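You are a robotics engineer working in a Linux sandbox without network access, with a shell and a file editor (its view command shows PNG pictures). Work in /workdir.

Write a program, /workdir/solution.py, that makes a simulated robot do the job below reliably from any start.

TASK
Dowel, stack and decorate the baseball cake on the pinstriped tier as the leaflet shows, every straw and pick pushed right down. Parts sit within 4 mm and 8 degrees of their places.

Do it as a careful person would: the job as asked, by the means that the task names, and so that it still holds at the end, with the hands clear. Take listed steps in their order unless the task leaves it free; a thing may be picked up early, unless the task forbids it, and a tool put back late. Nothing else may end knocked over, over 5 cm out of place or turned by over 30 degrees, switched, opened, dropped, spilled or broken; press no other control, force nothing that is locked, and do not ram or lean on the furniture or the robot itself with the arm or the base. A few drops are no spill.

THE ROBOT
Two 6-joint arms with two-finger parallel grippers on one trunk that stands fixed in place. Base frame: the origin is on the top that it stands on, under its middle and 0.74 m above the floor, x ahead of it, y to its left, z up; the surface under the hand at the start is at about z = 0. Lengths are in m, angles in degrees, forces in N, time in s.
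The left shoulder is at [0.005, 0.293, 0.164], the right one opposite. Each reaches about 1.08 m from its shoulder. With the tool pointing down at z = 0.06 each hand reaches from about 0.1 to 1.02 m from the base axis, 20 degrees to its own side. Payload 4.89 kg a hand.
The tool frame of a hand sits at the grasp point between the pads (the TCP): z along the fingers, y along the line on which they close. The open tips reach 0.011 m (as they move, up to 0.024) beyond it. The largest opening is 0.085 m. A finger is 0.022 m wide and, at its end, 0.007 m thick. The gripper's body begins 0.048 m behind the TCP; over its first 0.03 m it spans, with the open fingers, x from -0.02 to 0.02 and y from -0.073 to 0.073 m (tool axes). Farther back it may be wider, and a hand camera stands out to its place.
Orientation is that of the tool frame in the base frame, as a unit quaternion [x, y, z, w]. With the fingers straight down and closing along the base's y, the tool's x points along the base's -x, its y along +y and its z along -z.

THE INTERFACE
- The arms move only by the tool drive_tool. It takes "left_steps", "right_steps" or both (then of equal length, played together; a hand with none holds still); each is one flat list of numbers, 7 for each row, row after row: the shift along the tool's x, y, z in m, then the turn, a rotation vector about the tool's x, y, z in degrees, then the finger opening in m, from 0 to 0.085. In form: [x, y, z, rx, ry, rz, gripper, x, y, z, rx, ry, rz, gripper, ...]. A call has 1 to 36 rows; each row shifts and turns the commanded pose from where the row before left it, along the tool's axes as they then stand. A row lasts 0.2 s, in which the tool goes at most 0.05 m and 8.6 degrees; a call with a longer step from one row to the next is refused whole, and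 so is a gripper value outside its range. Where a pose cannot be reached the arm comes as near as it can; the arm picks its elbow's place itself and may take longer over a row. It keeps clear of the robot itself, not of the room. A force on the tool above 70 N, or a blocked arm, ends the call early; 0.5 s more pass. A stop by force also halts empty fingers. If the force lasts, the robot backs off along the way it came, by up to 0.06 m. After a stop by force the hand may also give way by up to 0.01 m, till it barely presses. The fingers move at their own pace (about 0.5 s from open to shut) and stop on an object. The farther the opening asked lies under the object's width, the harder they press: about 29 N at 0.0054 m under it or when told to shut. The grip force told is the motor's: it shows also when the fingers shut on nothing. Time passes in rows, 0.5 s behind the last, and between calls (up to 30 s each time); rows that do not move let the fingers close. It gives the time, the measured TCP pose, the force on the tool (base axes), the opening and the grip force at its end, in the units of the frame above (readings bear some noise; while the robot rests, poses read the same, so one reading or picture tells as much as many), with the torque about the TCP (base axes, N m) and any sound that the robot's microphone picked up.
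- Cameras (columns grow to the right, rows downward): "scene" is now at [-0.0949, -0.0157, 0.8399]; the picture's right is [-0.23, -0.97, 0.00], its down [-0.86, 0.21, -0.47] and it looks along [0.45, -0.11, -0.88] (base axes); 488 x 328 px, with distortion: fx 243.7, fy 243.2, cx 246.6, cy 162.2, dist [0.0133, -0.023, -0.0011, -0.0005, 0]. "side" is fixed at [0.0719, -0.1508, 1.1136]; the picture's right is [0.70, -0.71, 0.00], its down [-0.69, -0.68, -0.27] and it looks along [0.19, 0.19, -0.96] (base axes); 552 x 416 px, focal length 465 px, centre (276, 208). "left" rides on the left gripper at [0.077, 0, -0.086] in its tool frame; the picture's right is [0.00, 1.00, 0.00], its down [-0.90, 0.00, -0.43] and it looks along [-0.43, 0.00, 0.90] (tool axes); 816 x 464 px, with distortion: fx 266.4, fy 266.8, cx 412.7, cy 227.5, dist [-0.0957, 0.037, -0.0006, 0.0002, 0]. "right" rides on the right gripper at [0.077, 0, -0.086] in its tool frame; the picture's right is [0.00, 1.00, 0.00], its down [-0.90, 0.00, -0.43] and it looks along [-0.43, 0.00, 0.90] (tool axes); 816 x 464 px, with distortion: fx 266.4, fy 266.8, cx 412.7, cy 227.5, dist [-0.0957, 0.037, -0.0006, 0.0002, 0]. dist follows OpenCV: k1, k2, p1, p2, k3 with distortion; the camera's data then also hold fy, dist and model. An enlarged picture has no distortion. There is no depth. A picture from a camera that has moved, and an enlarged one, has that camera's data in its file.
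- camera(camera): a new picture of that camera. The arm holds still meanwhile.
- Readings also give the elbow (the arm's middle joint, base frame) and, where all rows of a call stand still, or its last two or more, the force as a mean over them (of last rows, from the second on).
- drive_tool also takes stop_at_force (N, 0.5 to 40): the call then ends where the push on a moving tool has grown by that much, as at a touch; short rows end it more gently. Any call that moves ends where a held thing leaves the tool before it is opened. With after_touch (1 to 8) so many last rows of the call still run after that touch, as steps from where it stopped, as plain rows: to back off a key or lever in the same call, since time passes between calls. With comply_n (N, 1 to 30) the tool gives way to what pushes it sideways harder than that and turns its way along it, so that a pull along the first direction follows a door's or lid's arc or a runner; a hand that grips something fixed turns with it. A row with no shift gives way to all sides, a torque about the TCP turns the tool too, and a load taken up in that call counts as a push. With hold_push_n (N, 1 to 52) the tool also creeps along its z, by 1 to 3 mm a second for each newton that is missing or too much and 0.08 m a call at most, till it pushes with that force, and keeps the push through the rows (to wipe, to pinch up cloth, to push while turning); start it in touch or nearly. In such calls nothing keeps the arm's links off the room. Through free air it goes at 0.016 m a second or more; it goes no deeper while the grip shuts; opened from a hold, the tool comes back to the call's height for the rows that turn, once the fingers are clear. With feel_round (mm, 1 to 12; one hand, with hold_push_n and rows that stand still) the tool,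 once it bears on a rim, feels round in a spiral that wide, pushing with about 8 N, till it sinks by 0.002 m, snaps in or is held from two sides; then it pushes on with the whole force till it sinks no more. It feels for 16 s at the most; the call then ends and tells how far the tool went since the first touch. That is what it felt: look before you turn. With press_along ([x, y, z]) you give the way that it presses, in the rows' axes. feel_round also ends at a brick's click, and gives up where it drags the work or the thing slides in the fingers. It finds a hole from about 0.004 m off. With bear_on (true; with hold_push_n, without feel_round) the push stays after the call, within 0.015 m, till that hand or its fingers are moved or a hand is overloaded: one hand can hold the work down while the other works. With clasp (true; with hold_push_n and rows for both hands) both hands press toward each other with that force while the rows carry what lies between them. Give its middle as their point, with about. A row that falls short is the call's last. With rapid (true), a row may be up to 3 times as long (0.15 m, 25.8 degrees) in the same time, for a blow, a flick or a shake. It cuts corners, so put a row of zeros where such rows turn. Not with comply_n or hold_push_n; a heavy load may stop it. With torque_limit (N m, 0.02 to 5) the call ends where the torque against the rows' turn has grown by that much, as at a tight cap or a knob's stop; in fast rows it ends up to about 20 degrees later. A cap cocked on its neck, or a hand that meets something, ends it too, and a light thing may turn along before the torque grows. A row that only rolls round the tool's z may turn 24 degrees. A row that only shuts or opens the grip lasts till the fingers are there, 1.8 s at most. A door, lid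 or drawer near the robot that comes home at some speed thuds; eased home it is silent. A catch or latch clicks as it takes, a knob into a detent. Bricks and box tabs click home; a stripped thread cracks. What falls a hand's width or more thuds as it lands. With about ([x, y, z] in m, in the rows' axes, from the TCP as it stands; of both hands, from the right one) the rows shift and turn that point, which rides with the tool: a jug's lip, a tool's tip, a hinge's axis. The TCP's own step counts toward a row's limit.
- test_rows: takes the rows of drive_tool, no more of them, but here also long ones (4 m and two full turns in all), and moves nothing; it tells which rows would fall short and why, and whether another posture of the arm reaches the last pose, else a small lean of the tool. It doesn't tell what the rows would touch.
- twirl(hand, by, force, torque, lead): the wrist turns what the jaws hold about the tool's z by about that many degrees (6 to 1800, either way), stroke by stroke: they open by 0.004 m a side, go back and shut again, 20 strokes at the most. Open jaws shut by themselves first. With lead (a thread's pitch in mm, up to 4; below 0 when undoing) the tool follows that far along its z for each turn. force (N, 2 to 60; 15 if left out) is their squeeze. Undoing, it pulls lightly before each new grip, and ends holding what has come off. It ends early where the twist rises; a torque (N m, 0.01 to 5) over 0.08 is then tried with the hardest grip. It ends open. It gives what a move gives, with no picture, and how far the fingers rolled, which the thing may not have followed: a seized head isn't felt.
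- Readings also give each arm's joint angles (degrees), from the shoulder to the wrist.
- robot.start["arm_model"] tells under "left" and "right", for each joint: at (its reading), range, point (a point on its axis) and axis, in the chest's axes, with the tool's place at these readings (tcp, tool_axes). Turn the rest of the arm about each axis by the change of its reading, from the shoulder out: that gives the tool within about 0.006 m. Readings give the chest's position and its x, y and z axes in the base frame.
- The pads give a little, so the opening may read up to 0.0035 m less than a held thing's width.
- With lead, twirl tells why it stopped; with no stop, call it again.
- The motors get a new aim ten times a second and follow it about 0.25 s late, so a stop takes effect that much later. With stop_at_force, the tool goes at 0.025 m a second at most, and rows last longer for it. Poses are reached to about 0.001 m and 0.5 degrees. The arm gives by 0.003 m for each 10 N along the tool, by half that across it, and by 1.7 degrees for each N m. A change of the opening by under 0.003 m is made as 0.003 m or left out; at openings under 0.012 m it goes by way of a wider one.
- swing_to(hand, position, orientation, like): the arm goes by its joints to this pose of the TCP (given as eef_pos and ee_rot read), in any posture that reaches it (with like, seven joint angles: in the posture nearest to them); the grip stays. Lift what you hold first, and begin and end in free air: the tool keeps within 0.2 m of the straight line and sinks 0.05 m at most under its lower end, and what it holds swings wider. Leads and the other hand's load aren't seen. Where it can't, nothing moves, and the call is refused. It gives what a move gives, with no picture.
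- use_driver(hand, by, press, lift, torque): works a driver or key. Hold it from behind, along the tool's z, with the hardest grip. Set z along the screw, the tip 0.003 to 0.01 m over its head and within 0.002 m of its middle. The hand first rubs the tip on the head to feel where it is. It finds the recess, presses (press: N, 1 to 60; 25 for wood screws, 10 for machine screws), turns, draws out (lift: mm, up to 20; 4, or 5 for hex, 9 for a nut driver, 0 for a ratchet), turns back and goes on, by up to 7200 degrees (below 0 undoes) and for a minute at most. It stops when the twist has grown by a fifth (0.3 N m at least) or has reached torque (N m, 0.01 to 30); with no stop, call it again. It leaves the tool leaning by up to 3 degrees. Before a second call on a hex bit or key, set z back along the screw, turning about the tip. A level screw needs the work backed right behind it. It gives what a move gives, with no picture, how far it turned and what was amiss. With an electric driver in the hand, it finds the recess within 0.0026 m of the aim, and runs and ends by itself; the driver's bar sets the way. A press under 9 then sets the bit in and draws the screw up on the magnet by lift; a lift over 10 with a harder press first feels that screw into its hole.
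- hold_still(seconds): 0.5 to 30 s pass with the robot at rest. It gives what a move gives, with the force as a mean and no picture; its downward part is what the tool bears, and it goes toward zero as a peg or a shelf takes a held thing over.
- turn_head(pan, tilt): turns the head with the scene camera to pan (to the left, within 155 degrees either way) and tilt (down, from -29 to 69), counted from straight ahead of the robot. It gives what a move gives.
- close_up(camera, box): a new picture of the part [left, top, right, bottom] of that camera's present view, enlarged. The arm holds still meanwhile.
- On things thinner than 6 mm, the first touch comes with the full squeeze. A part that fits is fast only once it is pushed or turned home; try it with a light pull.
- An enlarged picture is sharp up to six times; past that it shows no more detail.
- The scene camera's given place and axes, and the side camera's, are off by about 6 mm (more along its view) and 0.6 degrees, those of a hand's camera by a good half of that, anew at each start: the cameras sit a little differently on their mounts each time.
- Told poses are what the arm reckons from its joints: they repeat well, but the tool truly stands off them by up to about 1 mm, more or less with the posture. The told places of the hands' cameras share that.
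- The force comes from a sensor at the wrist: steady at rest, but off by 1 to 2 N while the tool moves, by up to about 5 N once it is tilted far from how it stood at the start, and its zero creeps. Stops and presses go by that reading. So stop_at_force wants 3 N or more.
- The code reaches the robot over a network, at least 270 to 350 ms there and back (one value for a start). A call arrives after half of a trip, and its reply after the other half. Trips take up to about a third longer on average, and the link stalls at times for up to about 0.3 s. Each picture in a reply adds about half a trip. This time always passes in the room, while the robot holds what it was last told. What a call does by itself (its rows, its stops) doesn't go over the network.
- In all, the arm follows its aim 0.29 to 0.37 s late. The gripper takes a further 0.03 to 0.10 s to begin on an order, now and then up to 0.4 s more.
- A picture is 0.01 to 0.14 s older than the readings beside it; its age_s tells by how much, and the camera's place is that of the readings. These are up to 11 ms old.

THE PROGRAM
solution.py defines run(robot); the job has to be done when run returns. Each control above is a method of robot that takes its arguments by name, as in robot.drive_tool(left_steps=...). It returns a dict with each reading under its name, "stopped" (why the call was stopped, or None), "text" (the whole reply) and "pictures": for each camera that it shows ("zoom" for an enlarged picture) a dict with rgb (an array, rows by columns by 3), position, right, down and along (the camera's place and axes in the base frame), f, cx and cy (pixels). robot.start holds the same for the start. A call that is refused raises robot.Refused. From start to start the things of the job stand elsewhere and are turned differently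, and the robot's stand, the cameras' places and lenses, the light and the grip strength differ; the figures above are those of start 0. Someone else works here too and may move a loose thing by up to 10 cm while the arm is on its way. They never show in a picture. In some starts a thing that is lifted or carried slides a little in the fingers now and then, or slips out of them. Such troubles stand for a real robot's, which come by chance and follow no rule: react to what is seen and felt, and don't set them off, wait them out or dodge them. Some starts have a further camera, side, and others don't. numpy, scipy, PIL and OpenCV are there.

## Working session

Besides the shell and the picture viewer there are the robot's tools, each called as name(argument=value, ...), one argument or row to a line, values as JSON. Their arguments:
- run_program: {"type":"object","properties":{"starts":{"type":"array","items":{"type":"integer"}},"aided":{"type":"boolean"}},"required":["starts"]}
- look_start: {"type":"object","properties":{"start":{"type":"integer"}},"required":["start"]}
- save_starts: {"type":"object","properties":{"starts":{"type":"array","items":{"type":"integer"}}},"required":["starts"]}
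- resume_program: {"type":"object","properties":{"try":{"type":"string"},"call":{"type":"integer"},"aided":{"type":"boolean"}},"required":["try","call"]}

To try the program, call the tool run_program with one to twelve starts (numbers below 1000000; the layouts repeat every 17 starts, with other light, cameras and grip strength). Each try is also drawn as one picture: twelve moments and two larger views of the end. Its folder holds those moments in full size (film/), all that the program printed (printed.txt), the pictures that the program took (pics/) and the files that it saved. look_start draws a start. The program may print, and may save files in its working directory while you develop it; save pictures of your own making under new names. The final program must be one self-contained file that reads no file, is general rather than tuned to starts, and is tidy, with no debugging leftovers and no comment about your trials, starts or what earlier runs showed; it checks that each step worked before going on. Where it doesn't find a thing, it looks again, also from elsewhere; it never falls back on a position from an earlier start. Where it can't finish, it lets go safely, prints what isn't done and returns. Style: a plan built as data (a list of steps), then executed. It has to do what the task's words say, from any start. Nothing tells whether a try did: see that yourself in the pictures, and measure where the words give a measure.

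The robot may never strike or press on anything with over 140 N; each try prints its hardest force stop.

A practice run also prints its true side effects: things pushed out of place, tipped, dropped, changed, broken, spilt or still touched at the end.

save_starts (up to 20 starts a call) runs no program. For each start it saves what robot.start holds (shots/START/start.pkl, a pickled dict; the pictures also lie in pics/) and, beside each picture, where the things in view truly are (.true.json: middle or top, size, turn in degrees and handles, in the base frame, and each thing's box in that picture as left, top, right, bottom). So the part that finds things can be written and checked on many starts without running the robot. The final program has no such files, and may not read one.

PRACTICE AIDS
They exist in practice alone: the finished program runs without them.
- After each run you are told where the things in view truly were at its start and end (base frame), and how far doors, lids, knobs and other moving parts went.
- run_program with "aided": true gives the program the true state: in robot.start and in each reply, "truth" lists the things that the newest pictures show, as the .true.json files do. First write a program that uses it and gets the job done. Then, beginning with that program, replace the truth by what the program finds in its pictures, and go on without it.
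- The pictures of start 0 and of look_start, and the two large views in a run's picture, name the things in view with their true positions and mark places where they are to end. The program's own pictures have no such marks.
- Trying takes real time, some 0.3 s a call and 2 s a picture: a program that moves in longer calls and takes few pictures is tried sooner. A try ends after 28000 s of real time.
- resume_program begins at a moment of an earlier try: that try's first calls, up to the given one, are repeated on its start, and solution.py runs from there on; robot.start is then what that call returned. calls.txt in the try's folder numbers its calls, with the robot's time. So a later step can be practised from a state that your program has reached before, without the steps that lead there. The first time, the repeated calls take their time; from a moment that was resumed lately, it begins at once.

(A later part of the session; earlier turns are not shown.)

```bash
cd /workdir; cat src/dev.py src/truths.py sim.py dv.py t_cl.py e10.py e19.py t_v.py
```

```text
import pickle, time
np.set_printoptions(precision=4, suppress=True, linewidth=170, legacy='1.25')
DEV = dict(n=0, rig=None, log=None)
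def note(*a):
    if DEV['log'] is None: DEV['log'] = open('log.txt', 'w')
    print('%4.0f' % (DEV['rig'].state['time_s'] if DEV['rig'] else 0), *a, file=DEV['log'], flush=True)
def tr(rig, *names):
    t = rig.state.get('truth') or []
    t = t['things'] if isinstance(t, dict) else t
    return [x for x in t if any(n in x['name'] for n in names)]
def brief(ts): return ' '.join('%s%s y%s t%s z%s' % (t['name'][:4], t['centre'], t['yaw'], t['tilt'], t['foot_top_z']) for t in ts)
def keepv(view, name, **more):
    d = {k: x for k, x in view.__dict__.items() if k not in ('tones', '_logs')}; d['rgb'] = cv2.imencode('.png', view.rgb[:, :, ::-1])[1]
    DEV['n'] += 1
    pickle.dump(dict(view=d, truth=DEV['rig'] and DEV['rig'].state.get('truth'), **more), open('%03d_%s.pkl' % (DEV['n'], name.replace(' ', '_')), 'wb'))
def save_world(rig, name):
    ts = rig.things
    pickle.dump(dict(things=[(t.kind, t.foot, t.yaw, ts.index(t.on) if t.on else None) for t in ts], room=astuple(rig.room), lenses={k: dict(p, rgb=np.array(p['rgb'].shape)) for k, p in rig.lenses.items() if k in ('left', 'right')},
                     hands=[(h.mount, h.grey, h.opening) for h in rig.hands], time=rig.state['time_s']), open(name + '.world', 'wb'))
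def load_world(rig, w):
    rig.things = [Thing(k, np.array(f), y) for k, f, y, _ in w['things']]
    for t, x in zip(rig.things, w['things']): t.on = None if x[3] is None else rig.things[x[3]]
    rig.room = Room(*w['room']); rig.lenses = {k: dict(p, rgb=np.zeros(p['rgb'], np.uint8) if p['rgb'].ndim == 1 else p['rgb']) for k, p in w['lenses'].items()}
    for h, x in zip(rig.hands, w['hands']): h.mount, h.grey, h.opening = x


WORLDS = [[('base', [0.359, -0.081, 0.0], -178.0, None), ('grass', [0.398, 0.171, 0.0], -180.0, None), ('ball', [0.427, -0.385, 0.0], -148.0, None), ('rack', [0.1755, 0.1745, 0.0], 93.0, None), ('long straw', [0.1561, 0.1044, 0.02], 93.0, 3), ('short straw', [0.1537, 0.1503, 0.02], 93.0, 3), ('short straw', [0.1513, 0.1963, 0.02], 93.0, 3), ('short straw', [0.1489, 0.2422, 0.02], 93.0, 3), ('long straw', [0.2021, 0.1068, 0.02], 93.0, 3), ('long straw', [0.1997, 0.1527, 0.02], 93.0, 3), ('long straw', [0.1973, 0.1987, 0.02], 93.0, 3), ('rod', [0.1949, 0.2446, 0.005], 93.0, 3), ('rack', [0.2117, -0.3342, 0.0], 118.0, None), ('candle', [0.2238, -0.4059, 0.02], 118.0, 12), ('candle', [0.2022, -0.3653, 0.02], 118.0, 12), ('candle', [0.1806, -0.3247, 0.02], 118.0, 12), ('candle', [0.159, -0.2841, 0.02], 118.0, 12), ('yellow pennant', [0.2644, -0.3843, 0.004], 298.0, 12), ('star', [0.2428, -0.3437, 0.02], 298.0, 12), ('candle', [0.2213, -0.3031, 0.02], 118.0, 12), ('red pennant', [0.1997, -0.2625, 0.004], 118.0, 12)], [('base', [0.329, -0.012, 0.0], -181.0, None), ('grass', [0.416, 0.222, 0.0], -174.0, None), ('ball', [0.577, -0.231, 0.0], -250.0, None), ('rack', [0.254, 0.243, 0.0], 93.0, None), ('long straw', [0.2346, 0.1729, 0.02], 93.0, 3), ('short straw', [0.2322, 0.2188, 0.02], 93.0, 3), ('short straw', [0.2298, 0.2648, 0.02], 93.0, 3), ('short straw',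 [0.2274, 0.3107, 0.02], 93.0, 3), ('long straw', [0.2806, 0.1753, 0.02], 93.0, 3), ('long straw', [0.2782, 0.2212, 0.02], 93.0, 3), ('long straw', [0.2758, 0.2672, 0.02], 93.0, 3), ('rod', [0.2734, 0.3131, 0.005], 93.0, 3), ('rack', [0.2526, -0.2845, 0.0], 61.0, None), ('candle', [0.1991, -0.3337, 0.02], 61.0, 12), ('candle', [0.2214, -0.2935, 0.02], 61.0, 12), ('candle', [0.2437, -0.2532, 0.02], 61.0, 12), ('candle', [0.266, -0.213, 0.02], 61.0, 12), ('yellow pennant', [0.2393, -0.356, 0.004], 241.0, 12), ('star', [0.2616, -0.3158, 0.02], 241.0, 12), ('candle', [0.2839, -0.2755, 0.02], 61.0, 12), ('red pennant', [0.3062, -0.2353, 0.004], 61.0, 12)], [('base', [0.353, -0.121, 0.0], -183.0, None), ('grass', [0.44, 0.161, 0.0], -173.0, None), ('ball', [0.45, -0.379, 0.0], -33.0, None), ('rack', [0.2884, 0.1235, 0.0], 94.0, None), ('long straw', [0.2702, 0.0531, 0.02], 94.0, 3), ('short straw', [0.267, 0.099, 0.02], 94.0, 3), ('short straw', [0.2638, 0.1448, 0.02], 94.0, 3), ('short straw', [0.2606, 0.1907, 0.02], 94.0, 3), ('long straw', [0.3161, 0.0563, 0.02], 94.0, 3), ('long straw', [0.3129, 0.1022, 0.02], 94.0, 3), ('long straw', [0.3097, 0.148, 0.02], 94.0, 3), ('rod', [0.3065, 0.1939, 0.005], 94.0, 3), ('rack', [0.2503, -0.4002, 0.0], 106.0, None), ('candle', [0.2472, -0.4729, 0.02], 106.0, 12), ('candle', [0.2346, -0.4287, 0.02], 106.0, 12), ('candle', [0.2219, -0.3844, 0.02], 106.0, 12), ('candle', [0.2092, -0.3402, 0.02], 106.0, 12), ('yellow pennant', [0.2915, -0.4602, 0.004], 286.0, 12), ('star', [0.2788, -0.416, 0.02], 286.0, 12), ('candle', [0.2661, -0.3718, 0.02], 106.0, 12), ('red pennant', [0.2534, -0.3276, 0.004], 106.0, 12)], [('base', [0.362, -0.035, 0.0], -181.0, None), ('grass', [0.345, 0.266, 0.0], -181.0, None), ('ball', [0.373, -0.254, 0.0], 3.0, None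), ('rack', [0.1855, 0.235, 0.0], 80.0, None), ('long straw', [0.1509, 0.171, 0.02], 80.0, 3), ('short straw', [0.1589, 0.2163, 0.02], 80.0, 3), ('short straw', [0.1668, 0.2616, 0.02], 80.0, 3), ('short straw', [0.1748, 0.3069, 0.02], 80.0, 3), ('long straw', [0.1962, 0.1631, 0.02], 80.0, 3), ('long straw', [0.2042, 0.2084, 0.02], 80.0, 3), ('long straw', [0.2121, 0.2537, 0.02], 80.0, 3), ('rod', [0.2201, 0.299, 0.005], 80.0, 3), ('rack', [0.2135, -0.3068, 0.0], 102.0, None), ('candle', [0.2053, -0.3791, 0.02], 102.0, 12), ('candle', [0.1957, -0.3341, 0.02], 102.0, 12), ('candle', [0.1862, -0.2891, 0.02], 102.0, 12), ('candle', [0.1766, -0.2441, 0.02], 102.0, 12), ('yellow pennant', [0.2503, -0.3695, 0.004], 282.0, 12), ('star', [0.2407, -0.3245, 0.02], 282.0, 12), ('candle', [0.2312, -0.2796, 0.02], 102.0, 12), ('red pennant', [0.2216, -0.2346, 0.004], 102.0, 12)], [('base', [0.315, -0.429, 0.0], -184.0, None), ('grass', [0.431, -0.18, 0.0], -176.0, None), ('ball', [0.369, -0.666, 0.0], -117.0, None), ('rack', [0.283, -0.162, 0.0], 90.0, None), ('long straw', [0.26, -0.231, 0.02], 90.0, 3), ('short straw', [0.26, -0.185, 0.02], 90.0, 3), ('short straw', [0.26, -0.139, 0.02], 90.0, 3), ('short straw', [0.26, -0.093, 0.02], 90.0, 3), ('long straw', [0.306, -0.231, 0.02], 90.0, 3), ('long straw', [0.306, -0.185, 0.02], 90.0, 3), ('long straw', [0.306, -0.139, 0.02], 90.0, 3), ('rod', [0.306, -0.093, 0.005], 90.0, 3), ('rack', [0.2065, -0.7233, 0.0], 86.0, None), ('candle', [0.1787, -0.7906, 0.02], 86.0, 12), ('candle', [0.1819, -0.7447, 0.02], 86.0, 12), ('candle', [0.1851, -0.6988, 0.02], 86.0, 12), ('candle', [0.1883, -0.6529, 0.02], 86.0, 12), ('yellow pennant', [0.2246, -0.7938, 0.004], 266.0, 12), ('star', [0.2278, -0.7479, 0.02], 266.0, 12), ('candle', [0.231, -0.702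, 0.02], 86.0, 12), ('red pennant', [0.2342, -0.6561, 0.004], 86.0, 12)], [('base', [0.298, -0.067, 0.0], -182.0, None), ('grass', [0.399, 0.203, 0.0], -180.0, None), ('ball', [0.404, -0.3, 0.0], -264.0, None), ('rack', [0.2334, 0.1911, 0.0], 97.0, None), ('long straw', [0.219, 0.1198, 0.02], 97.0, 3), ('short straw', [0.2133, 0.1655, 0.02], 97.0, 3), ('short straw', [0.2077, 0.2112, 0.02], 97.0, 3), ('short straw', [0.2021, 0.2568, 0.02], 97.0, 3), ('long straw', [0.2646, 0.1254, 0.02], 97.0, 3), ('long straw', [0.259, 0.1711, 0.02], 97.0, 3), ('long straw', [0.2534, 0.2168, 0.02], 97.0, 3), ('rod', [0.2478, 0.2624, 0.005], 97.0, 3), ('rack', [0.2035, -0.3605, 0.0], 115.0, None), ('candle', [0.2118, -0.4328, 0.02], 115.0, 12), ('candle', [0.1923, -0.3911, 0.02], 115.0, 12), ('candle', [0.1729, -0.3494, 0.02], 115.0, 12), ('candle', [0.1534, -0.3077, 0.02], 115.0, 12), ('yellow pennant', [0.2535, -0.4134, 0.004], 295.0, 12), ('star', [0.234, -0.3717, 0.02], 295.0, 12), ('candle', [0.2146, -0.33, 0.02], 115.0, 12), ('red pennant', [0.1951, -0.2883, 0.004], 115.0, 12)], [('base', [0.354, -0.025, 0.0], -1.0, None), ('grass', [0.418, 0.243, 0.0], -163.0, None), ('ball', [0.49, -0.252, 0.0], 74.0, None), ('rack', [0.2436, 0.2315, 0.0], 78.0, None), ('long straw', [0.2068, 0.1688, 0.02], 78.0, 3), ('short straw', [0.2163, 0.2138, 0.02], 78.0, 3), ('short straw', [0.2259, 0.2588, 0.02], 78.0, 3), ('short straw', [0.2355, 0.3038, 0.02], 78.0, 3), ('long straw', [0.2518, 0.1592, 0.02], 78.0, 3), ('long straw', [0.2613, 0.2042, 0.02], 78.0, 3), ('long straw', [0.2709, 0.2492, 0.02], 78.0, 3), ('rod', [0.2805, 0.2942, 0.005], 78.0, 3), ('rack', [0.2091, -0.3252, 0.0], 113.0, None), ('candle', [0.2149, -0.3977, 0.02], 113.0, 12), ('candle', [0.1969, -0.3554, 0.02], 113.0, 12), ('candle',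 [0.1789, -0.3131, 0.02], 113.0, 12), ('candle', [0.161, -0.2707, 0.02], 113.0, 12), ('yellow pennant', [0.2572, -0.3798, 0.004], 293.0, 12), ('star', [0.2393, -0.3374, 0.02], 293.0, 12), ('candle', [0.2213, -0.2951, 0.02], 113.0, 12), ('red pennant', [0.2033, -0.2527, 0.004], 113.0, 12)], [('base', [0.352, -0.223, 0.0], -180.0, None), ('grass', [0.442, 0.009, 0.0], -177.0, None), ('ball', [0.517, -0.555, 0.0], -234.0, None), ('rack', [0.2665, 0.0133, 0.0], 86.0, None), ('long straw', [0.2387, -0.054, 0.02], 86.0, 3), ('short straw', [0.242, -0.0081, 0.02], 86.0, 3), ('short straw', [0.2452, 0.0378, 0.02], 86.0, 3), ('short straw', [0.2484, 0.0837, 0.02], 86.0, 3), ('long straw', [0.2846, -0.0572, 0.02], 86.0, 3), ('long straw', [0.2878, -0.0113, 0.02], 86.0, 3), ('long straw', [0.291, 0.0346, 0.02], 86.0, 3), ('rod', [0.2943, 0.0805, 0.005], 86.0, 3), ('rack', [0.3599, -0.553, 0.0], 95.0, None), ('candle', [0.343, -0.6237, 0.02], 95.0, 12), ('candle', [0.339, -0.5779, 0.02], 95.0, 12), ('candle', [0.335, -0.5321, 0.02], 95.0, 12), ('candle', [0.331, -0.4862, 0.02], 95.0, 12), ('yellow pennant', [0.3889, -0.6197, 0.004], 275.0, 12), ('star', [0.3849, -0.5739, 0.02], 275.0, 12), ('candle', [0.3809, -0.5281, 0.02], 95.0, 12), ('red pennant', [0.3768, -0.4822, 0.004], 95.0, 12)], [('base', [0.369, -0.425, 0.0], -179.0, None), ('grass', [0.428, -0.161, 0.0], -170.0, None), ('ball', [0.439, -0.676, 0.0], -44.0, None), ('rack', [0.2824, -0.1826, 0.0], 94.0, None), ('long straw', [0.2642, -0.2531, 0.02], 94.0, 3), ('short straw', [0.261, -0.2072, 0.02], 94.0, 3), ('short straw', [0.2578, -0.1613, 0.02], 94.0, 3), ('short straw', [0.2546, -0.1154, 0.02], 94.0, 3), ('long straw', [0.3101, -0.2499, 0.02], 94.0, 3), ('long straw', [0.3069, -0.204, 0.02], 94.0, 3), ('long straw', [0.3037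, -0.1581, 0.02], 94.0, 3), ('rod', [0.3005, -0.1122, 0.005], 94.0, 3), ('rack', [0.2037, -0.6906, 0.0], 98.0, None), ('candle', [0.1905, -0.7622, 0.02], 98.0, 12), ('candle', [0.1841, -0.7166, 0.02], 98.0, 12), ('candle', [0.1777, -0.6711, 0.02], 98.0, 12), ('candle', [0.1713, -0.6255, 0.02], 98.0, 12), ('yellow pennant', [0.2361, -0.7558, 0.004], 278.0, 12), ('star', [0.2297, -0.7102, 0.02], 278.0, 12), ('candle', [0.2233, -0.6647, 0.02], 98.0, 12), ('red pennant', [0.2169, -0.6191, 0.004], 98.0, 12)], [('base', [0.39, -0.124, 0.0], -180.0, None), ('grass', [0.433, 0.146, 0.0], -183.0, None), ('ball', [0.566, -0.334, 0.0], -108.0, None), ('rack', [0.1985, 0.132, 0.0], 107.0, None), ('long straw', [0.1967, 0.0593, 0.02], 107.0, 3), ('short straw', [0.1832, 0.1033, 0.02], 107.0, 3), ('short straw', [0.1698, 0.1473, 0.02], 107.0, 3), ('short straw', [0.1563, 0.1913, 0.02], 107.0, 3), ('long straw', [0.2407, 0.0727, 0.02], 107.0, 3), ('long straw', [0.2272, 0.1167, 0.02], 107.0, 3), ('long straw', [0.2138, 0.1607, 0.02], 107.0, 3), ('rod', [0.2003, 0.2047, 0.005], 107.0, 3), ('rack', [0.3044, -0.424, 0.0], 84.0, None), ('candle', [0.2744, -0.4902, 0.02], 84.0, 12), ('candle', [0.2792, -0.4445, 0.02], 84.0, 12), ('candle', [0.284, -0.3987, 0.02], 84.0, 12), ('candle', [0.2888, -0.353, 0.02], 84.0, 12), ('yellow pennant', [0.3201, -0.495, 0.004], 264.0, 12), ('star', [0.3249, -0.4493, 0.02], 264.0, 12), ('candle', [0.3297, -0.4035, 0.02], 84.0, 12), ('red pennant', [0.3345, -0.3578, 0.004], 84.0, 12)], [('base', [0.333, -0.119, 0.0], 5.0, None), ('grass', [0.362, 0.116, 0.0], -172.0, None), ('ball', [0.465, -0.385, 0.0], -119.0, None), ('rack', [0.181, 0.1351, 0.0], 104.0, None), ('long straw', [0.1754, 0.0626, 0.02], 104.0, 3), ('short straw', [0.1642, 0.1072, 0.02], 104.0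, 3), ('short straw', [0.1531, 0.1519, 0.02], 104.0, 3), ('short straw', [0.142, 0.1965, 0.02], 104.0, 3), ('long straw', [0.22, 0.0737, 0.02], 104.0, 3), ('long straw', [0.2089, 0.1184, 0.02], 104.0, 3), ('long straw', [0.1978, 0.163, 0.02], 104.0, 3), ('rod', [0.1866, 0.2076, 0.005], 104.0, 3), ('rack', [0.2563, -0.461, 0.0], 68.0, None), ('candle', [0.2091, -0.5164, 0.02], 68.0, 12), ('candle', [0.2263, -0.4737, 0.02], 68.0, 12), ('candle', [0.2436, -0.4311, 0.02], 68.0, 12), ('candle', [0.2608, -0.3884, 0.02], 68.0, 12), ('yellow pennant', [0.2517, -0.5336, 0.004], 248.0, 12), ('star', [0.269, -0.491, 0.02], 248.0, 12), ('candle', [0.2862, -0.4483, 0.02], 68.0, 12), ('red pennant', [0.3034, -0.4057, 0.004], 68.0, 12)], [('base', [0.307, -0.08, 0.0], -183.0, None), ('grass', [0.35, 0.181, 0.0], -198.0, None), ('ball', [0.47, -0.315, 0.0], -41.0, None), ('rack', [0.1716, 0.1731, 0.0], 85.0, None), ('long straw', [0.1427, 0.1064, 0.02], 85.0, 3), ('short straw', [0.1467, 0.1522, 0.02], 85.0, 3), ('short straw', [0.1507, 0.198, 0.02], 85.0, 3), ('short straw', [0.1547, 0.2439, 0.02], 85.0, 3), ('long straw', [0.1885, 0.1024, 0.02], 85.0, 3), ('long straw', [0.1925, 0.1482, 0.02], 85.0, 3), ('long straw', [0.1965, 0.194, 0.02], 85.0, 3), ('rod', [0.2006, 0.2399, 0.005], 85.0, 3), ('rack', [0.2717, -0.4105, 0.0], 108.0, None), ('candle', [0.2712, -0.4832, 0.02], 108.0, 12), ('candle', [0.257, -0.4395, 0.02], 108.0, 12), ('candle', [0.2428, -0.3957, 0.02], 108.0, 12), ('candle', [0.2285, -0.352, 0.02], 108.0, 12), ('yellow pennant', [0.3149, -0.469, 0.004], 288.0, 12), ('star', [0.3007, -0.4253, 0.02], 288.0, 12), ('candle', [0.2865, -0.3815, 0.02], 108.0, 12), ('red pennant', [0.2723, -0.3378, 0.004], 108.0, 12)], [('base', [0.315, -0.431, 0.0], -184.0, None), ('grass', [0.382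, -0.194, 0.0], -185.0, None), ('ball', [0.424, -0.78, 0.0], 0.0, None), ('rack', [0.1782, -0.1689, 0.0], 96.0, None), ('long straw', [0.1626, -0.2399, 0.02], 96.0, 3), ('short straw', [0.1578, -0.1942, 0.02], 96.0, 3), ('short straw', [0.153, -0.1484, 0.02], 96.0, 3), ('short straw', [0.1482, -0.1027, 0.02], 96.0, 3), ('long straw', [0.2083, -0.2351, 0.02], 96.0, 3), ('long straw', [0.2035, -0.1893, 0.02], 96.0, 3), ('long straw', [0.1987, -0.1436, 0.02], 96.0, 3), ('rod', [0.1939, -0.0978, 0.005], 96.0, 3), ('rack', [0.1404, -0.6777, 0.0], 93.0, None), ('candle', [0.1211, -0.7478, 0.02], 93.0, 12), ('candle', [0.1187, -0.7018, 0.02], 93.0, 12), ('candle', [0.1162, -0.6559, 0.02], 93.0, 12), ('candle', [0.1138, -0.61, 0.02], 93.0, 12), ('yellow pennant', [0.167, -0.7454, 0.004], 273.0, 12), ('star', [0.1646, -0.6994, 0.02], 273.0, 12), ('candle', [0.1622, -0.6535, 0.02], 93.0, 12), ('red pennant', [0.1598, -0.6076, 0.004], 93.0, 12)], [('base', [0.266, -0.079, 0.0], -176.0, None), ('grass', [0.386, 0.207, 0.0], -179.0, None), ('ball', [0.575, -0.311, 0.0], -31.0, None), ('rack', [0.1796, 0.1801, 0.0], 69.0, None), ('long straw', [0.1334, 0.124, 0.02], 69.0, 3), ('short straw', [0.1499, 0.1669, 0.02], 69.0, 3), ('short straw', [0.1664, 0.2098, 0.02], 69.0, 3), ('short straw', [0.1829, 0.2528, 0.02], 69.0, 3), ('long straw', [0.1764, 0.1075, 0.02], 69.0, 3), ('long straw', [0.1929, 0.1504, 0.02], 69.0, 3), ('long straw', [0.2093, 0.1934, 0.02], 69.0, 3), ('rod', [0.2258, 0.2363, 0.005], 69.0, 3), ('rack', [0.2823, -0.3561, 0.0], 104.0, None), ('candle', [0.2767, -0.4286, 0.02], 104.0, 12), ('candle', [0.2656, -0.384, 0.02], 104.0, 12), ('candle', [0.2544, -0.3394, 0.02], 104.0, 12), ('candle', [0.2433, -0.2947, 0.02], 104.0, 12), ('yellow pennant', [0.3213, -0.4175, 0.004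], 284.0, 12), ('star', [0.3102, -0.3729, 0.02], 284.0, 12), ('candle', [0.2991, -0.3282, 0.02], 104.0, 12), ('red pennant', [0.2879, -0.2836, 0.004], 104.0, 12)], [('base', [0.365, -0.132, 0.0], -178.0, None), ('grass', [0.433, 0.105, 0.0], -181.0, None), ('ball', [0.535, -0.433, 0.0], -101.0, None), ('rack', [0.2468, 0.1341, 0.0], 84.0, None), ('long straw', [0.2167, 0.0679, 0.02], 84.0, 3), ('short straw', [0.2215, 0.1137, 0.02], 84.0, 3), ('short straw', [0.2263, 0.1594, 0.02], 84.0, 3), ('short straw', [0.2311, 0.2052, 0.02], 84.0, 3), ('long straw', [0.2624, 0.0631, 0.02], 84.0, 3), ('long straw', [0.2672, 0.1088, 0.02], 84.0, 3), ('long straw', [0.272, 0.1546, 0.02], 84.0, 3), ('rod', [0.2768, 0.2003, 0.005], 84.0, 3), ('rack', [0.2328, -0.4339, 0.0], 80.0, None), ('candle', [0.1982, -0.4979, 0.02], 80.0, 12), ('candle', [0.2061, -0.4526, 0.02], 80.0, 12), ('candle', [0.2141, -0.4073, 0.02], 80.0, 12), ('candle', [0.2221, -0.362, 0.02], 80.0, 12), ('yellow pennant', [0.2435, -0.5059, 0.004], 260.0, 12), ('star', [0.2514, -0.4606, 0.02], 260.0, 12), ('candle', [0.2594, -0.4153, 0.02], 80.0, 12), ('red pennant', [0.2674, -0.37, 0.004], 80.0, 12)], [('base', [0.384, -0.128, 0.0], -184.0, None), ('grass', [0.404, 0.168, 0.0], -176.0, None), ('ball', [0.518, -0.33, 0.0], 4.0, None), ('rack', [0.1889, 0.1311, 0.0], 85.0, None), ('long straw', [0.1599, 0.0644, 0.02], 85.0, 3), ('short straw', [0.164, 0.1102, 0.02], 85.0, 3), ('short straw', [0.168, 0.156, 0.02], 85.0, 3), ('short straw', [0.172, 0.2019, 0.02], 85.0, 3), ('long straw', [0.2058, 0.0604, 0.02], 85.0, 3), ('long straw', [0.2098, 0.1062, 0.02], 85.0, 3), ('long straw', [0.2138, 0.152, 0.02], 85.0, 3), ('rod', [0.2178, 0.1979, 0.005], 85.0, 3), ('rack', [0.2512, -0.4309, 0.0], 62.0, None), ('candle', [0.1985,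 -0.4811, 0.02], 62.0, 12), ('candle', [0.2201, -0.4405, 0.02], 62.0, 12), ('candle', [0.2417, -0.3998, 0.02], 62.0, 12), ('candle', [0.2633, -0.3592, 0.02], 62.0, 12), ('yellow pennant', [0.2391, -0.5027, 0.004], 242.0, 12), ('star', [0.2607, -0.462, 0.02], 242.0, 12), ('candle', [0.2823, -0.4214, 0.02], 62.0, 12), ('red pennant', [0.3039, -0.3808, 0.004], 62.0, 12)], [('base', [0.34, -0.032, 0.0], -180.0, None), ('grass', [0.435, 0.193, 0.0], -175.0, None), ('ball', [0.588, -0.235, 0.0], -154.0, None), ('rack', [0.2099, 0.2136, 0.0], 86.0, None), ('long straw', [0.1821, 0.1464, 0.02], 86.0, 3), ('short straw', [0.1853, 0.1923, 0.02], 86.0, 3), ('short straw', [0.1885, 0.2382, 0.02], 86.0, 3), ('short straw', [0.1917, 0.2841, 0.02], 86.0, 3), ('long straw', [0.228, 0.1432, 0.02], 86.0, 3), ('long straw', [0.2312, 0.1891, 0.02], 86.0, 3), ('long straw', [0.2344, 0.235, 0.02], 86.0, 3), ('rod', [0.2376, 0.2809, 0.005], 86.0, 3), ('rack', [0.2656, -0.3283, 0.0], 116.0, None), ('candle', [0.2752, -0.4004, 0.02], 116.0, 12), ('candle', [0.255, -0.359, 0.02], 116.0, 12), ('candle', [0.2349, -0.3177, 0.02], 116.0, 12), ('candle', [0.2147, -0.2764, 0.02], 116.0, 12), ('yellow pennant', [0.3165, -0.3802, 0.004], 296.0, 12), ('star', [0.2964, -0.3389, 0.02], 296.0, 12), ('candle', [0.2762, -0.2975, 0.02], 116.0, 12), ('red pennant', [0.256, -0.2562, 0.004], 116.0, 12)]]

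def true_world(rig, layout=None):
    if layout is None:
        ts = tr(rig, 'pinstr', 'grass', 'baseball')
        key = {'pin': 0, 'gra': 1, 'bas': 2}
        layout = int(np.argmin([sum(apart(t['centre'], w[key[t['name'][:3]]][1]) for t in ts) for w in WORLDS]))
    w = WORLDS[layout]
    rig.things = [Thing(k, np.array(f), y) for k, f, y, _ in w]
    for t, x in zip(rig.things, w): t.on = None if x[3] is None else rig.things[x[3]]
    bound_room(rig); b = rig.things[0].foot
    rig.room.right_wall, rig.room.leaflet_end = b[1] - 0.49, b[1] - 0.07
    rig.room.leaflet_foot = max(rig.room.leaflet_foot, max(rig.things[0].foot[0] + 0.155, rig.things[1].foot[0] + 0.092))
    return layout
"""kinematic stand-in for the robot, and a world built from the truth files"""
import pickle,json,glob,numpy as np
from scipy.spatial.transform import Rotation as _R
np.set_printoptions(precision=3,suppress=True,linewidth=170)
class Fake:
    class Refused(Exception): pass
    def __init__(s,start,Arm):
        s.start=start; s.st={k:v for k,v in start.items() if k!='pictures'}; s.arms={h:Arm(h) for h in('left','right')}; s.rows=0; s.calls=0
    def drive_tool(s,**k):
        s.calls+=1; n=0
        for h in('left','right'):
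            if h+'_steps' not in k: continue
            r=np.array(k[h+'_steps']).reshape(-1,7); assert len(r)<=36; n=len(r)
            p=np.array(s.st[h+'_eef_pos']); R=_R.from_quat(s.st[h+'_ee_rot']).as_matrix()
            for x in r:
                assert np.linalg.norm(x[:3])<=0.05 and np.linalg.norm(x[3:6])<=8.6,x
                p=p+R@x[:3]; R=R@_R.from_rotvec(x[3:6],degrees=True).as_matrix()
            a=s.arms[h]; lo,hi=a.LOW,a.HIGH; a.LOW=lo-4; a.HIGH=hi+4; q=a.solve(p,R)[0]; a.LOW,a.HIGH=lo,hi
            if not np.isfinite(q).all(): print('   !! unreachable',h,p); q=np.delete(s.st[h+'_joint angles'],2)
            s.st[h+'_eef_pos']=p; s.st[h+'_ee_rot']=_R.from_matrix(R).as_quat(); s.st[h+'_joint angles']=np.insert(q,2,0); s.st[h+'_grip_width']=r[-1,6]
        s.rows+=n; s.st['stopped']=None
        return dict(s.st)
def truth(s):
    th={}
    for f in glob.glob(f'/workdir/shots/{s}/pics/*.true.json'):
        for t in json.load(open(f))['things']: th[(t['name'],tuple(t['centre']))]=t
    return list(th.values())
def world(s,G):
    Thing,turn,SLOTS,STICKS=G['Thing'],G['turn'],G['SLOTS'],G['STICKS']
    th=truth(s); get=lambda n:[t for t in th if t['name']==n]; out=[]
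    for n,k in(('pinstriped tier','base'),('grass tier','grass'),('baseball tier','ball')):
        t=get(n)[0]; out.append(Thing(k,np.array([*t['centre'][:2],0.]),t['yaw']-90))
    P=np.array([t['centre'] for n in('long dowel straw','short dowel straw','centre rod') for t in get(n)]); c=P.mean(0); c[2]=0
    r1=Thing('rack',c,get('centre rod')[0]['yaw'])
    C=get('bat candle'); y=C[0]['yaw']
    if len(C)==5: c=np.mean([t['centre'] for t in C],0)-turn('z',y)@np.mean([SLOTS[i] for i in(0,1,2,3,6)],0)
    else: c=np.array(C[0]['centre'])-turn('z',y)@SLOTS[6]
    c[2]=0; r2=Thing('rack',c,y)
    for r,ks in((r1,['long straw']+['short straw']*3+['long straw']*3+['rod']),(r2,['candle']*4+['yellow pennant','star','candle','red pennant'])):
        out.append(r)
        for k,sl in zip(ks,SLOTS): out.append(Thing(k,r.point(sl,STICKS[k].racked),r.yaw+(180 if k in('yellow pennant','star') else 0)))
    return out
import os,pickle,cv2,numpy as np,glob
G={}
def load_src():
    src=''.join(open(f).read() for f in sorted(glob.glob('/workdir/src/p[0-9]*.py')))
    import types,sys
    m=types.ModuleType('sol'); sys.modules['sol']=m; open('/tmp/sol_all.py','w').write(src); exec(compile(src,'/tmp/sol_all.py','exec'),m.__dict__); return m
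S=load_src(); S.note=S.keepv=lambda *a,**k:None
np.set_printoptions(precision=4,suppress=True,linewidth=170)
def lv(path):
    d=pickle.load(open(path,'rb')); v=S.View.__new__(S.View); v.__dict__.update(d['view']); v.rgb=np.ascontiguousarray(cv2.imdecode(v.rgb,1)[:,:,::-1]); v.extra={k:x for k,x in d.items() if k!='view'}
    if getattr(v,'grey',None) is None:
        v.grey=v.measure_grey()
        if 'first_' not in path:
            h='left' if 'left.pkl' in path else 'right' if 'right.pkl' in path else None
            h=h or ('left' if 'straw' in path or 'rod' in path else 'right')
            f=lv(os.path.dirname(path)+'/first_%s.pkl'%h); v.grey=f.grey
    return v
def bgr(v): return np.ascontiguousarray(v.rgb[:,:,::-1])
from tile import tile
import sim,os
def tw(s):
    w=sim.world(s%17,S.__dict__); return w
def of(w,k): return [t for t in w if t.kind==k]
FIRST=[d for d in sorted(glob.glob('runs/018_start*')+glob.glob('runs/020_start*'))]
D20=sorted(glob.glob('runs/020_start*'))
def sn(d): return int(d.split('start')[-1])
def mount_of(d):
    f=d+'/mount.pkl'
    if not os.path.exists(f):
        fs=sorted(glob.glob(d+'/cal*.pkl')); h=fs[0].split('_')[-1][:-4]
        pickle.dump((h,S.fit_mount([lv(x) for x in fs+[d+'/first_%s.pkl'%h]],of(tw(sn(d)),'base')[0])),open(f,'wb'))
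    return pickle.load(open(f,'rb'))
from dv import *
import time,sys
exec(open('src/truths.py').read(),S.__dict__)
LEAF={4:0.526,8:0.526,12:0.48}
def mk(n,s=None):
    st=pickle.load(open(f'shots/{n if s is None else s}/start.pkl','rb')); rig=S.Rig(sim.Fake(st,S.Arm)); S.true_world(rig,n)
    if n in LEAF: rig.room.leaflet_foot=LEAF[n]-0.003
    return rig
def dowel(rig):
    b=rig.the('base')
    for t,h in zip(rig.all('long straw'),S.STRAW_HOLES): t.foot=b.point(h,0.012); t.on=b
    r=rig.the('rod'); r.foot=b.foot+0.012*S.UP; r.on=b
if __name__=='__main__':
  for n,to in [(n,None) for n in range(17)]+[(4,(0.373,-0.5)),(8,(0.385,-0.47)),(12,(0.36,-0.555)),(4,(0.39,-0.43)),(8,(0.395,-0.425)),(12,(0.355,-0.431))]:
    rig=mk(n); b,g=rig.the('base'),rig.the('grass')
    if to: b.foot=np.array([*to,0])
    dowel(rig); t0=time.time(); d=S.wrap(b.yaw-g.yaw,120); out=[]
    for tw_ in ([d,d-np.sign(d)*120] if abs(d)>30 else [d]):
        p=S.plan_clasp(rig,g,b.top,tw_); out.append(p and 'c%.1f az%d l%d,%d tw%d'%(p[0],p[1][0].azimuth,p[1][0].lean,p[1][1].lean,p[2]))
    print(n,to,out,'%.1fs'%(time.time()-t0))
def run(robot):
    rig = Rig(robot); R, L = rig.right, rig.left
    true_world(rig, TRUTHS[4])
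    b = rig.the('base'); az = 140; W = 0.03
    axes = fingers_down(az + 180, 6)
    spot = b.foot + 0.145 * toward(az) + 0.03 * UP
    v = Visit(spot + 0.02 * UP, 0.14, W, [])
    q = v.postures(L.arm, axes[None])[0]; print(q)
    R.make_way(q); print(R.joints)
    L.opening = W; print(L.space().gaps(q, W))
    L.travel(q[-1]); L.line(spot + 0.003 * UP); show(L)
    L.line(spot - 0.012 * UP, step=0.001, stop_at_force=4); show(L, 'table')
    L.line(L.position + 0.002 * UP); show(L)
    snap(rig, "left", "push0", [250, 140, 570, 320])
    for k in range(5):
        L.line(L.position - 0.018 * toward(az), step=0.004); show(L)
        snap(rig, 'left', 'push%d' % (k + 1)); print(brief(tr(rig, 'pinstr')))
    L.line(L.position + 0.01 * toward(az) + 0.01 * UP); L.line(L.position + 0.12 * UP + 0.03 * toward(az))
def run(robot):
    rig = DEV['rig'] = Rig(robot); n = true_world(rig); h = rig.right; ball = rig.the('ball')
    def seen():
        close_up(h, h.position, 0.09); return tr(rig, 'baseball')[0]
    h.opening = 0.085
    h.travel(h.arm.solve(ball.foot + 0.14 * UP, fingers_down(180))[0])
    for lean, force, centre, sq in [(0, 3, 0, 1), (0, 3, 1, 1), (0, 6, 0, 1), (0, 6, 1, 1), (0, 9, 1, 1), (10, 3, 1, 1), (10, 6, 1, 1), (10, 9, 1, 1)]:
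        axes = fingers_down(180) @ turn('x', lean)
        t = seen(); ball.foot = at_height(t['centre'], 0); mid = ball.foot + BALL_MIDDLE * UP; top = ball.top + [0, 0.0015, 0]
        depth = lambda: round(float((mid - h.position) @ axes[:, 2]) * 1000, 1)
        h.go(behind(top, axes, 0.05), axes); h.go(behind(top, axes, 0.036), axes, step=0.004); f0 = h.force
        o = [lean, force, centre]
        h.feel(behind(top, axes, 0.018), axes, force=3 if centre else force); o += [depth(), (h.force - f0).round(1)]
        if centre:
            h.go(h.position - 0.001 * axes[:, 2]); h.grip(0.079); h.grip(0.085)
            h.feel(behind(top, axes, 0.014), axes, force=force); o += [depth(), (h.force - f0).round(1), h.width]
        h.grip(0.0765); o += ['|', depth(), h.width, h.squeeze, (h.force - f0).round(1)]; p = h.position
        s = h.line(p + 0.012 * UP, axes, step=0.003); t = seen(); o += ['|', bool(s), h.width, h.squeeze, round((t['foot_top_z'][0] - (h.position - p)[2]) * 1000, 1)]
        if h.gripping:
            for k in range(3): h.line(p + 0.012 * UP + [0.03 * (k % 2), 0, 0.01 * (k % 2)], axes, step=0.015)
            t = seen(); o += ['|', h.width, h.squeeze, round((t['foot_top_z'][0] - (h.position - p)[2]) * 1000, 1), t['tilt']]
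            if h.gripping: h.feel(p - 0.002 * UP)
        h.grip(0.085); h.line(h.position - 0.04 * axes[:, 2]); note(*o)
from dv import *
import sys
ims=[]
for pat in sys.argv[2:]:
    for f in sorted(glob.glob(pat)):
        v=lv(f); im=bgr(v); cv2.putText(im,f.split('start')[-1][:-4],(5,22),0,0.8,(0,0,255),2); ims.append(im)
c=int(sys.argv[1]); tile(ims,cols=c,size=(1632//c,928//c))
```

```bash
cd /workdir; cat runs/030_start0/log.txt | cut -c1-220 | sed -n 60,200p; ls runs/030_start0 | head -100; cat runs/030_start0/printed.txt
```

```text
 769 pre candle 0.8 1.0 [-1.1 -0.4]
 777 grip False 0.0129 17.3
 786 tip 0.15 [(2.3, 0.51), (-3.2, 0.9)] 1.7
 786 hole 1.08 [-1.8 -1.3] 0.28
 794 entry False [ 0.8  0.6 -4.2]
 800 home 22.1 True
 804 stands 1.08 1.0 [ 0.1 -0.3]
 804 true bat [0.273, -0.084, 0.128] y-42.0 t0 z[0.085, 0.171] [ 0.2724 -0.0844  0.107 ]
 804 == candle 2
 804 stance left 2.1 0
 810 pre candle 0.81 1.0 [-1.3 -1.2]
 818 grip False 0.0129 17.2
 827 tip 0.25 [(-2.1, 0.31)] 2.8
 827 hole 1.07 [-1.7 -0.8] 0.27
 834 entry True [-0.4 -0.1 -2. ]
 836 tip 0.22 [(0.2, 1.05), (-4.0, 0.62)] -1.8
 836 hole 1.05 [ 0.1 -0.2] 0.32
 844 entry False [-0.4 -0.1 -4.2]
 850 home 20.2 True
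 853 stands 0.88 1.0 [0.3 0.8]
 853 true bat [0.288, -0.129, 0.128] y-72.0 t0 z[0.085, 0.171] [ 0.2871 -0.1291  0.107 ]
 853 == candle 3
 853 stance left 2.0 8
 862 pre candle 0.8 1.0 [-1.8 -1. ]
 870 grip False 0.0129 17.2
 879 tip 0.21 [(0.1, 0.92), (-5.2, 1.21)] -0.8
 879 hole 1.03 [-1.2 -1.2] 0.27
 887 entry False [ 0.6 -0.3 -5.3]
 893 home 22.2 True
 897 stands 0.8 1.0 [0.1 0. ]
 897 true bat [0.284, -0.038, 0.128] y-132.0 t0 z[0.085, 0.171] [ 0.2846 -0.0384  0.107 ]
 897 == candle 4
 897 stance left 1.3 8
 903 pre candle 0.77 1.0 [-1.1 -0.8]
 911 grip False 0.0129 17.1
 920 tip 0.17 [(0.9, 0.43), (-1.6, 0.94)] -1.5
 920 hole 0.84 [-1.2 -1.2] 0.32
 928 entry False [-0.4 -0.2 -3.5]
 934 home 22.1 True
 937 stands 1.09 1.0 [ 0.5 -0.1]
 937 true bat [0.324, -0.159, 0.128] y128.0 t0 z[0.085, 0.171] [ 0.3239 -0.16    0.107 ]
 937 == candle 5
 943 stance right 1.3 8
 949 pre candle 0.66 1.0 [ 0.3 -0.3]
 957 grip False 0.0129 17.1
 964 tip 0.25 [(-0.0, 0.53), (-4.5, 0.34)] 1.1
 964 hole 1.04 [-0.1 -0.2] 0.07
 971 entry True [-0.1 -0.3 -3.4]
 973 tip 0.26 [(-2.3, 0.36)] 1.9
 973 hole 0.98 [0.1 0. ] 0.35
 979 entry True [0.1 0.7 1.3]
 982 tip 0.31 [(1.3, 0.63)] -1.2
 982 hole 1.05 [ 0.2 -0.1] 0.13
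 988 entry True [ 0.  -0.6 -0.4]
 990 tip 0.23 [(-0.0, 0.96), (-2.7, 0.39)] -0.0
 990 hole 1.07 [ 0.4 -0.2] 0.23
 997 entry True [ 1.1  0.  -0.5]
 999 tip 0.24 [(-0.5, 1.08), (-5.1, 0.7)] -0.3
 999 hole 1.08 [0.1 0. ] 0.3
1005 entry True [ 0.1 -0.7  0.2]
1008 tip 0.25 [(0.1, 1.14), (-1.3, 0.39), (-4.3, 1.29)] 0.1
1008 hole 1.09 [0.1 0.1] 0.32
1014 entry True [ 0.4 -0.1  1.4]
1016 tip 0.26 [(0.7, 0.51), (-3.7, 0.35)] -0.1
1016 hole 1.04 [ 0.2 -0.2] 0.07
1022 entry True [ 0.5 -0.1  1.1]
1024 tip 0.26 [(0.6, 0.61), (-3.2, 0.24)] -0.1
1024 hole 1.03 [0.2 0. ] 0.07
1032 entry False [ 0.2  0.4 -0.8]
1035 home 1.8 True
1037 home 2.0 True
1052 entry False [-0.1 -0.2 -4.2]
1059 TROUBLE the candle does not go down
1059 == candle 5
1062 measure rack 0.95 [2. 0.]
1066 measure base 1.0 [0. 0.]
1066 stance right 1.3 8
1071 pre candle 0.68 1.0 [-0.2 -0.8]
1078 grip False 0.0129 17.2
1085 tip 0.24 [(-0.1, 0.49), (-1.5, 0.26), (-4.5, 0.34)] 0.8
1085 hole 1.04 [ 0.2 -0.1] 0.05
1092 entry True [-0.2 -0.7 -3. ]
1095 tip 0.26 [(-1.7, 0.41), (-4.0, 0.39)] 1.6
1095 hole 1.01 [-0.2 -0.4] 0.35
1101 entry True [0.1 0.3 1. ]
1103 tip 0.25 [(0.4, 0.74)] -1.3
1103 hole 1.05 [-0.1 -0.2] 0.17
1110 entry True [-0.6 -0.2 -0.9]
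1112 tip 0.26 [(-0.4, 0.93), (-2.7, 0.42)] 0.1
1112 hole 1.06 [0.1 0. ] 0.23
1118 entry True [0.7 0.1 0.3]
1120 tip 0.28 [(0.3, 0.91), (-4.9, 0.55)] -0.2
1120 hole 1.07 [ 0.  -0.1] 0.23
1127 entry True [-0.2 -0.7 -0.1]
1129 tip 0.23 [(-0.4, 1.12), (-4.7, 1.28)] -0.5
1129 hole 1.06 [-0.2  0.1] 0.32
1135 entry True [-0.4  0.8 -0.3]
1138 tip 0.24 [(-0.0, 0.67), (-3.6, 0.34)] 0.5
1138 hole 1.04 [-0.1 -0.1] 0.15
1143 entry True [-0.4  0.1  2.4]
1146 tip 0.29 [(1.2, 0.49), (-0.3, 0.23), (-3.1, 0.23)] -0.2
1146 hole 1.03 [0.  0.1] 0.07
1153 entry True [-0.4  1.  -0.2]
1155 tip 0.26 [(0.5, 1.11), (-1.2, 0.44), (-4.1, 0.91)] 0.0
1155 hole 1.08 [-0.2  0.2] 0.3
1162 entry False [ 0.   0.4 -2.2]
1166 home 3.1 True
1168 home 4.3 True
1183 entry False [-0.1 -0.3 -3.6]
1190 TROUBLE the candle does not go down
1190 == candle 5
1194 measure rack 0.95 [0. 0.]
1198 measure base 1.0 [0. 0.]
1198 stance right 1.3 8
1202 pre candle 0.66 1.0 [0.  0.3]
1209 grip False 0.0129 17.3
1217 tip 0.27 [(0.5, 0.26), (-0.9, 0.25), (-2.3, 0.24), (-5.4, 0.3)] 1.0
1217 hole 1.02 [ 0.3 -0.3] 0.0
1224 entry False [ 0.4 -0.5 -4.6]
1230 home 22.3 True
1234 stands 0.82 1.0 [ 0.  -0.1]
1234 true bat [0.318, -0.004, 0.128] y94.0 t0 z[0.085, 0.171] [ 0.3201 -0.0044  0.107 ]
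1234 == red pennant
1234 stance right 0.7 0
1244 pre red pennant 0.68 1.0 [-2.1  4.2]
1252 grip False 0.0039 24.2
1260 tip 0.38 [(-3.7, 0.82)] -2.0
1260 hole 1.11 [0.  0.3] 0.57
1268 entry False [ 0.2  0.  -4.6]
1274 home 23.9 True
1278 stands 0.38 1.0 [-0.1  6.8]
1278 true  [ 0.4107 -0.0102  0.107 ]
1278 == yellow pennant
1278 stance right 0.5 0
1285 pre yellow pennant 0.62 1.0 [ 2.8 -3.3]
1292 grip False 0.0039 25.6
1298 tip 0.36 [(-3.7, 0.59)] 2.1
1298 hole 1.04 [0.  0.2] 0.35
1307 entry False [-0.  -0.4 -4.4]
1313 home 23.7 True
1316 stands 0.33 1.0 [-0.9 -6.8]
001_examine_ball.pkl
002_rod_top.pkl
003_pre_ball.pkl
004_pre_ball.pkl
005_examine_base.pkl
006_examine_ball.pkl
007_rod_top.pkl
008_pre_ball.pkl
009_pre_ball.pkl
010_examine_base.pkl
011_examine_ball.pkl
012_rod_top.pkl
013_pre_ball.pkl
014_pre_ball.pkl
015_examine_base.pkl
016_examine_ball.pkl
017_rod_top.pkl
018_pre_ball.pkl
019_pre_ball.pkl
020_examine_base.pkl
021_examine_ball.pkl
022_rod_top.pkl
023_pre_ball.pkl
024_pre_ball.pkl
025_examine_base.pkl
026_examine_ball.pkl
027_rod_top.pkl
028_pre_ball.pkl
029_pre_ball.pkl
030_examine_ball.pkl
031_pre_candle.pkl
032_aim_candle.pkl
033_after_candle.pkl
034_pre_candle.pkl
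035_aim_candle.pkl
036_aim_candle.pkl
037_after_candle.pkl
038_pre_candle.pkl
039_aim_candle.pkl
040_after_candle.pkl
041_pre_candle.pkl
042_aim_candle.pkl
043_after_candle.pkl
044_pre_candle.pkl
045_aim_candle.pkl
046_aim_candle.pkl
047_aim_candle.pkl
048_aim_candle.pkl
049_aim_candle.pkl
050_aim_candle.pkl
051_aim_candle.pkl
052_aim_candle.pkl
053_examine_rack.pkl
054_examine_base.pkl
055_pre_candle.pkl
056_aim_candle.pkl
057_aim_candle.pkl
058_aim_candle.pkl
059_aim_candle.pkl
060_aim_candle.pkl
061_aim_candle.pkl
062_aim_candle.pkl
063_aim_candle.pkl
064_aim_candle.pkl
065_examine_rack.pkl
066_examine_base.pkl
067_pre_candle.pkl
068_aim_candle.pkl
069_after_candle.pkl
070_pre_red_pennant.pkl
071_aim_red_pennant.pkl
072_after_red_pennant.pkl
073_pre_yellow_pennant.pkl
074_aim_yellow_pennant.pkl
075_after_yellow_pennant.pkl
076_pre_star.pkl
077_aim_star.pkl
078_after_star.pkl
calls.txt
film
film.png
log.txt
pics
printed.txt
solution.py
w_ball.world
w_candle_1.world
w_candle_2.world
w_candle_3.world
w_candle_4.world
w_candle_5.world
w_red_pennant.world
w_star.world
w_yellow_pennant.world
ball: the ball has slipped out
ball: the ball has slipped out
ball: the ball has slipped out
ball: the ball has slipped out
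ball: the ball has slipped out
candle 5: the candle does not go down
candle 5: the candle does not go down
done
```

```bash
cd /workdir; tail -12 runs/030_start0/log.txt | cut -c1-200; python3 t_v.py 3 'runs/030_start0/04[5-9]_aim*' 'runs/030_start0/05[0-2]_aim*' 'runs/030_start0/068_aim*'
```

```text
1316 stands 0.33 1.0 [-0.9 -6.8]
1316 true  [ 0.4154 -0.1457  0.107 ]
1316 == star
1316 stance right 0.8 0
1325 pre star 0.89 1.0 [0.5 0.6]
1332 grip False 0.006 22.3
1338 tip 0.19 [(1.7, 0.19), (-0.2, 0.27), (-5.4, 0.28)] -1.6
1338 hole 0.89 [-1.5  0.9] 0.0
1346 entry False [-0.2  0.5 -3.5]
1352 home 22.8 True
1356 stands 0.59 1.0 [ 3.9 -2.4]
1356 true  [ 0.3598 -0.0783  0.247 ]
```

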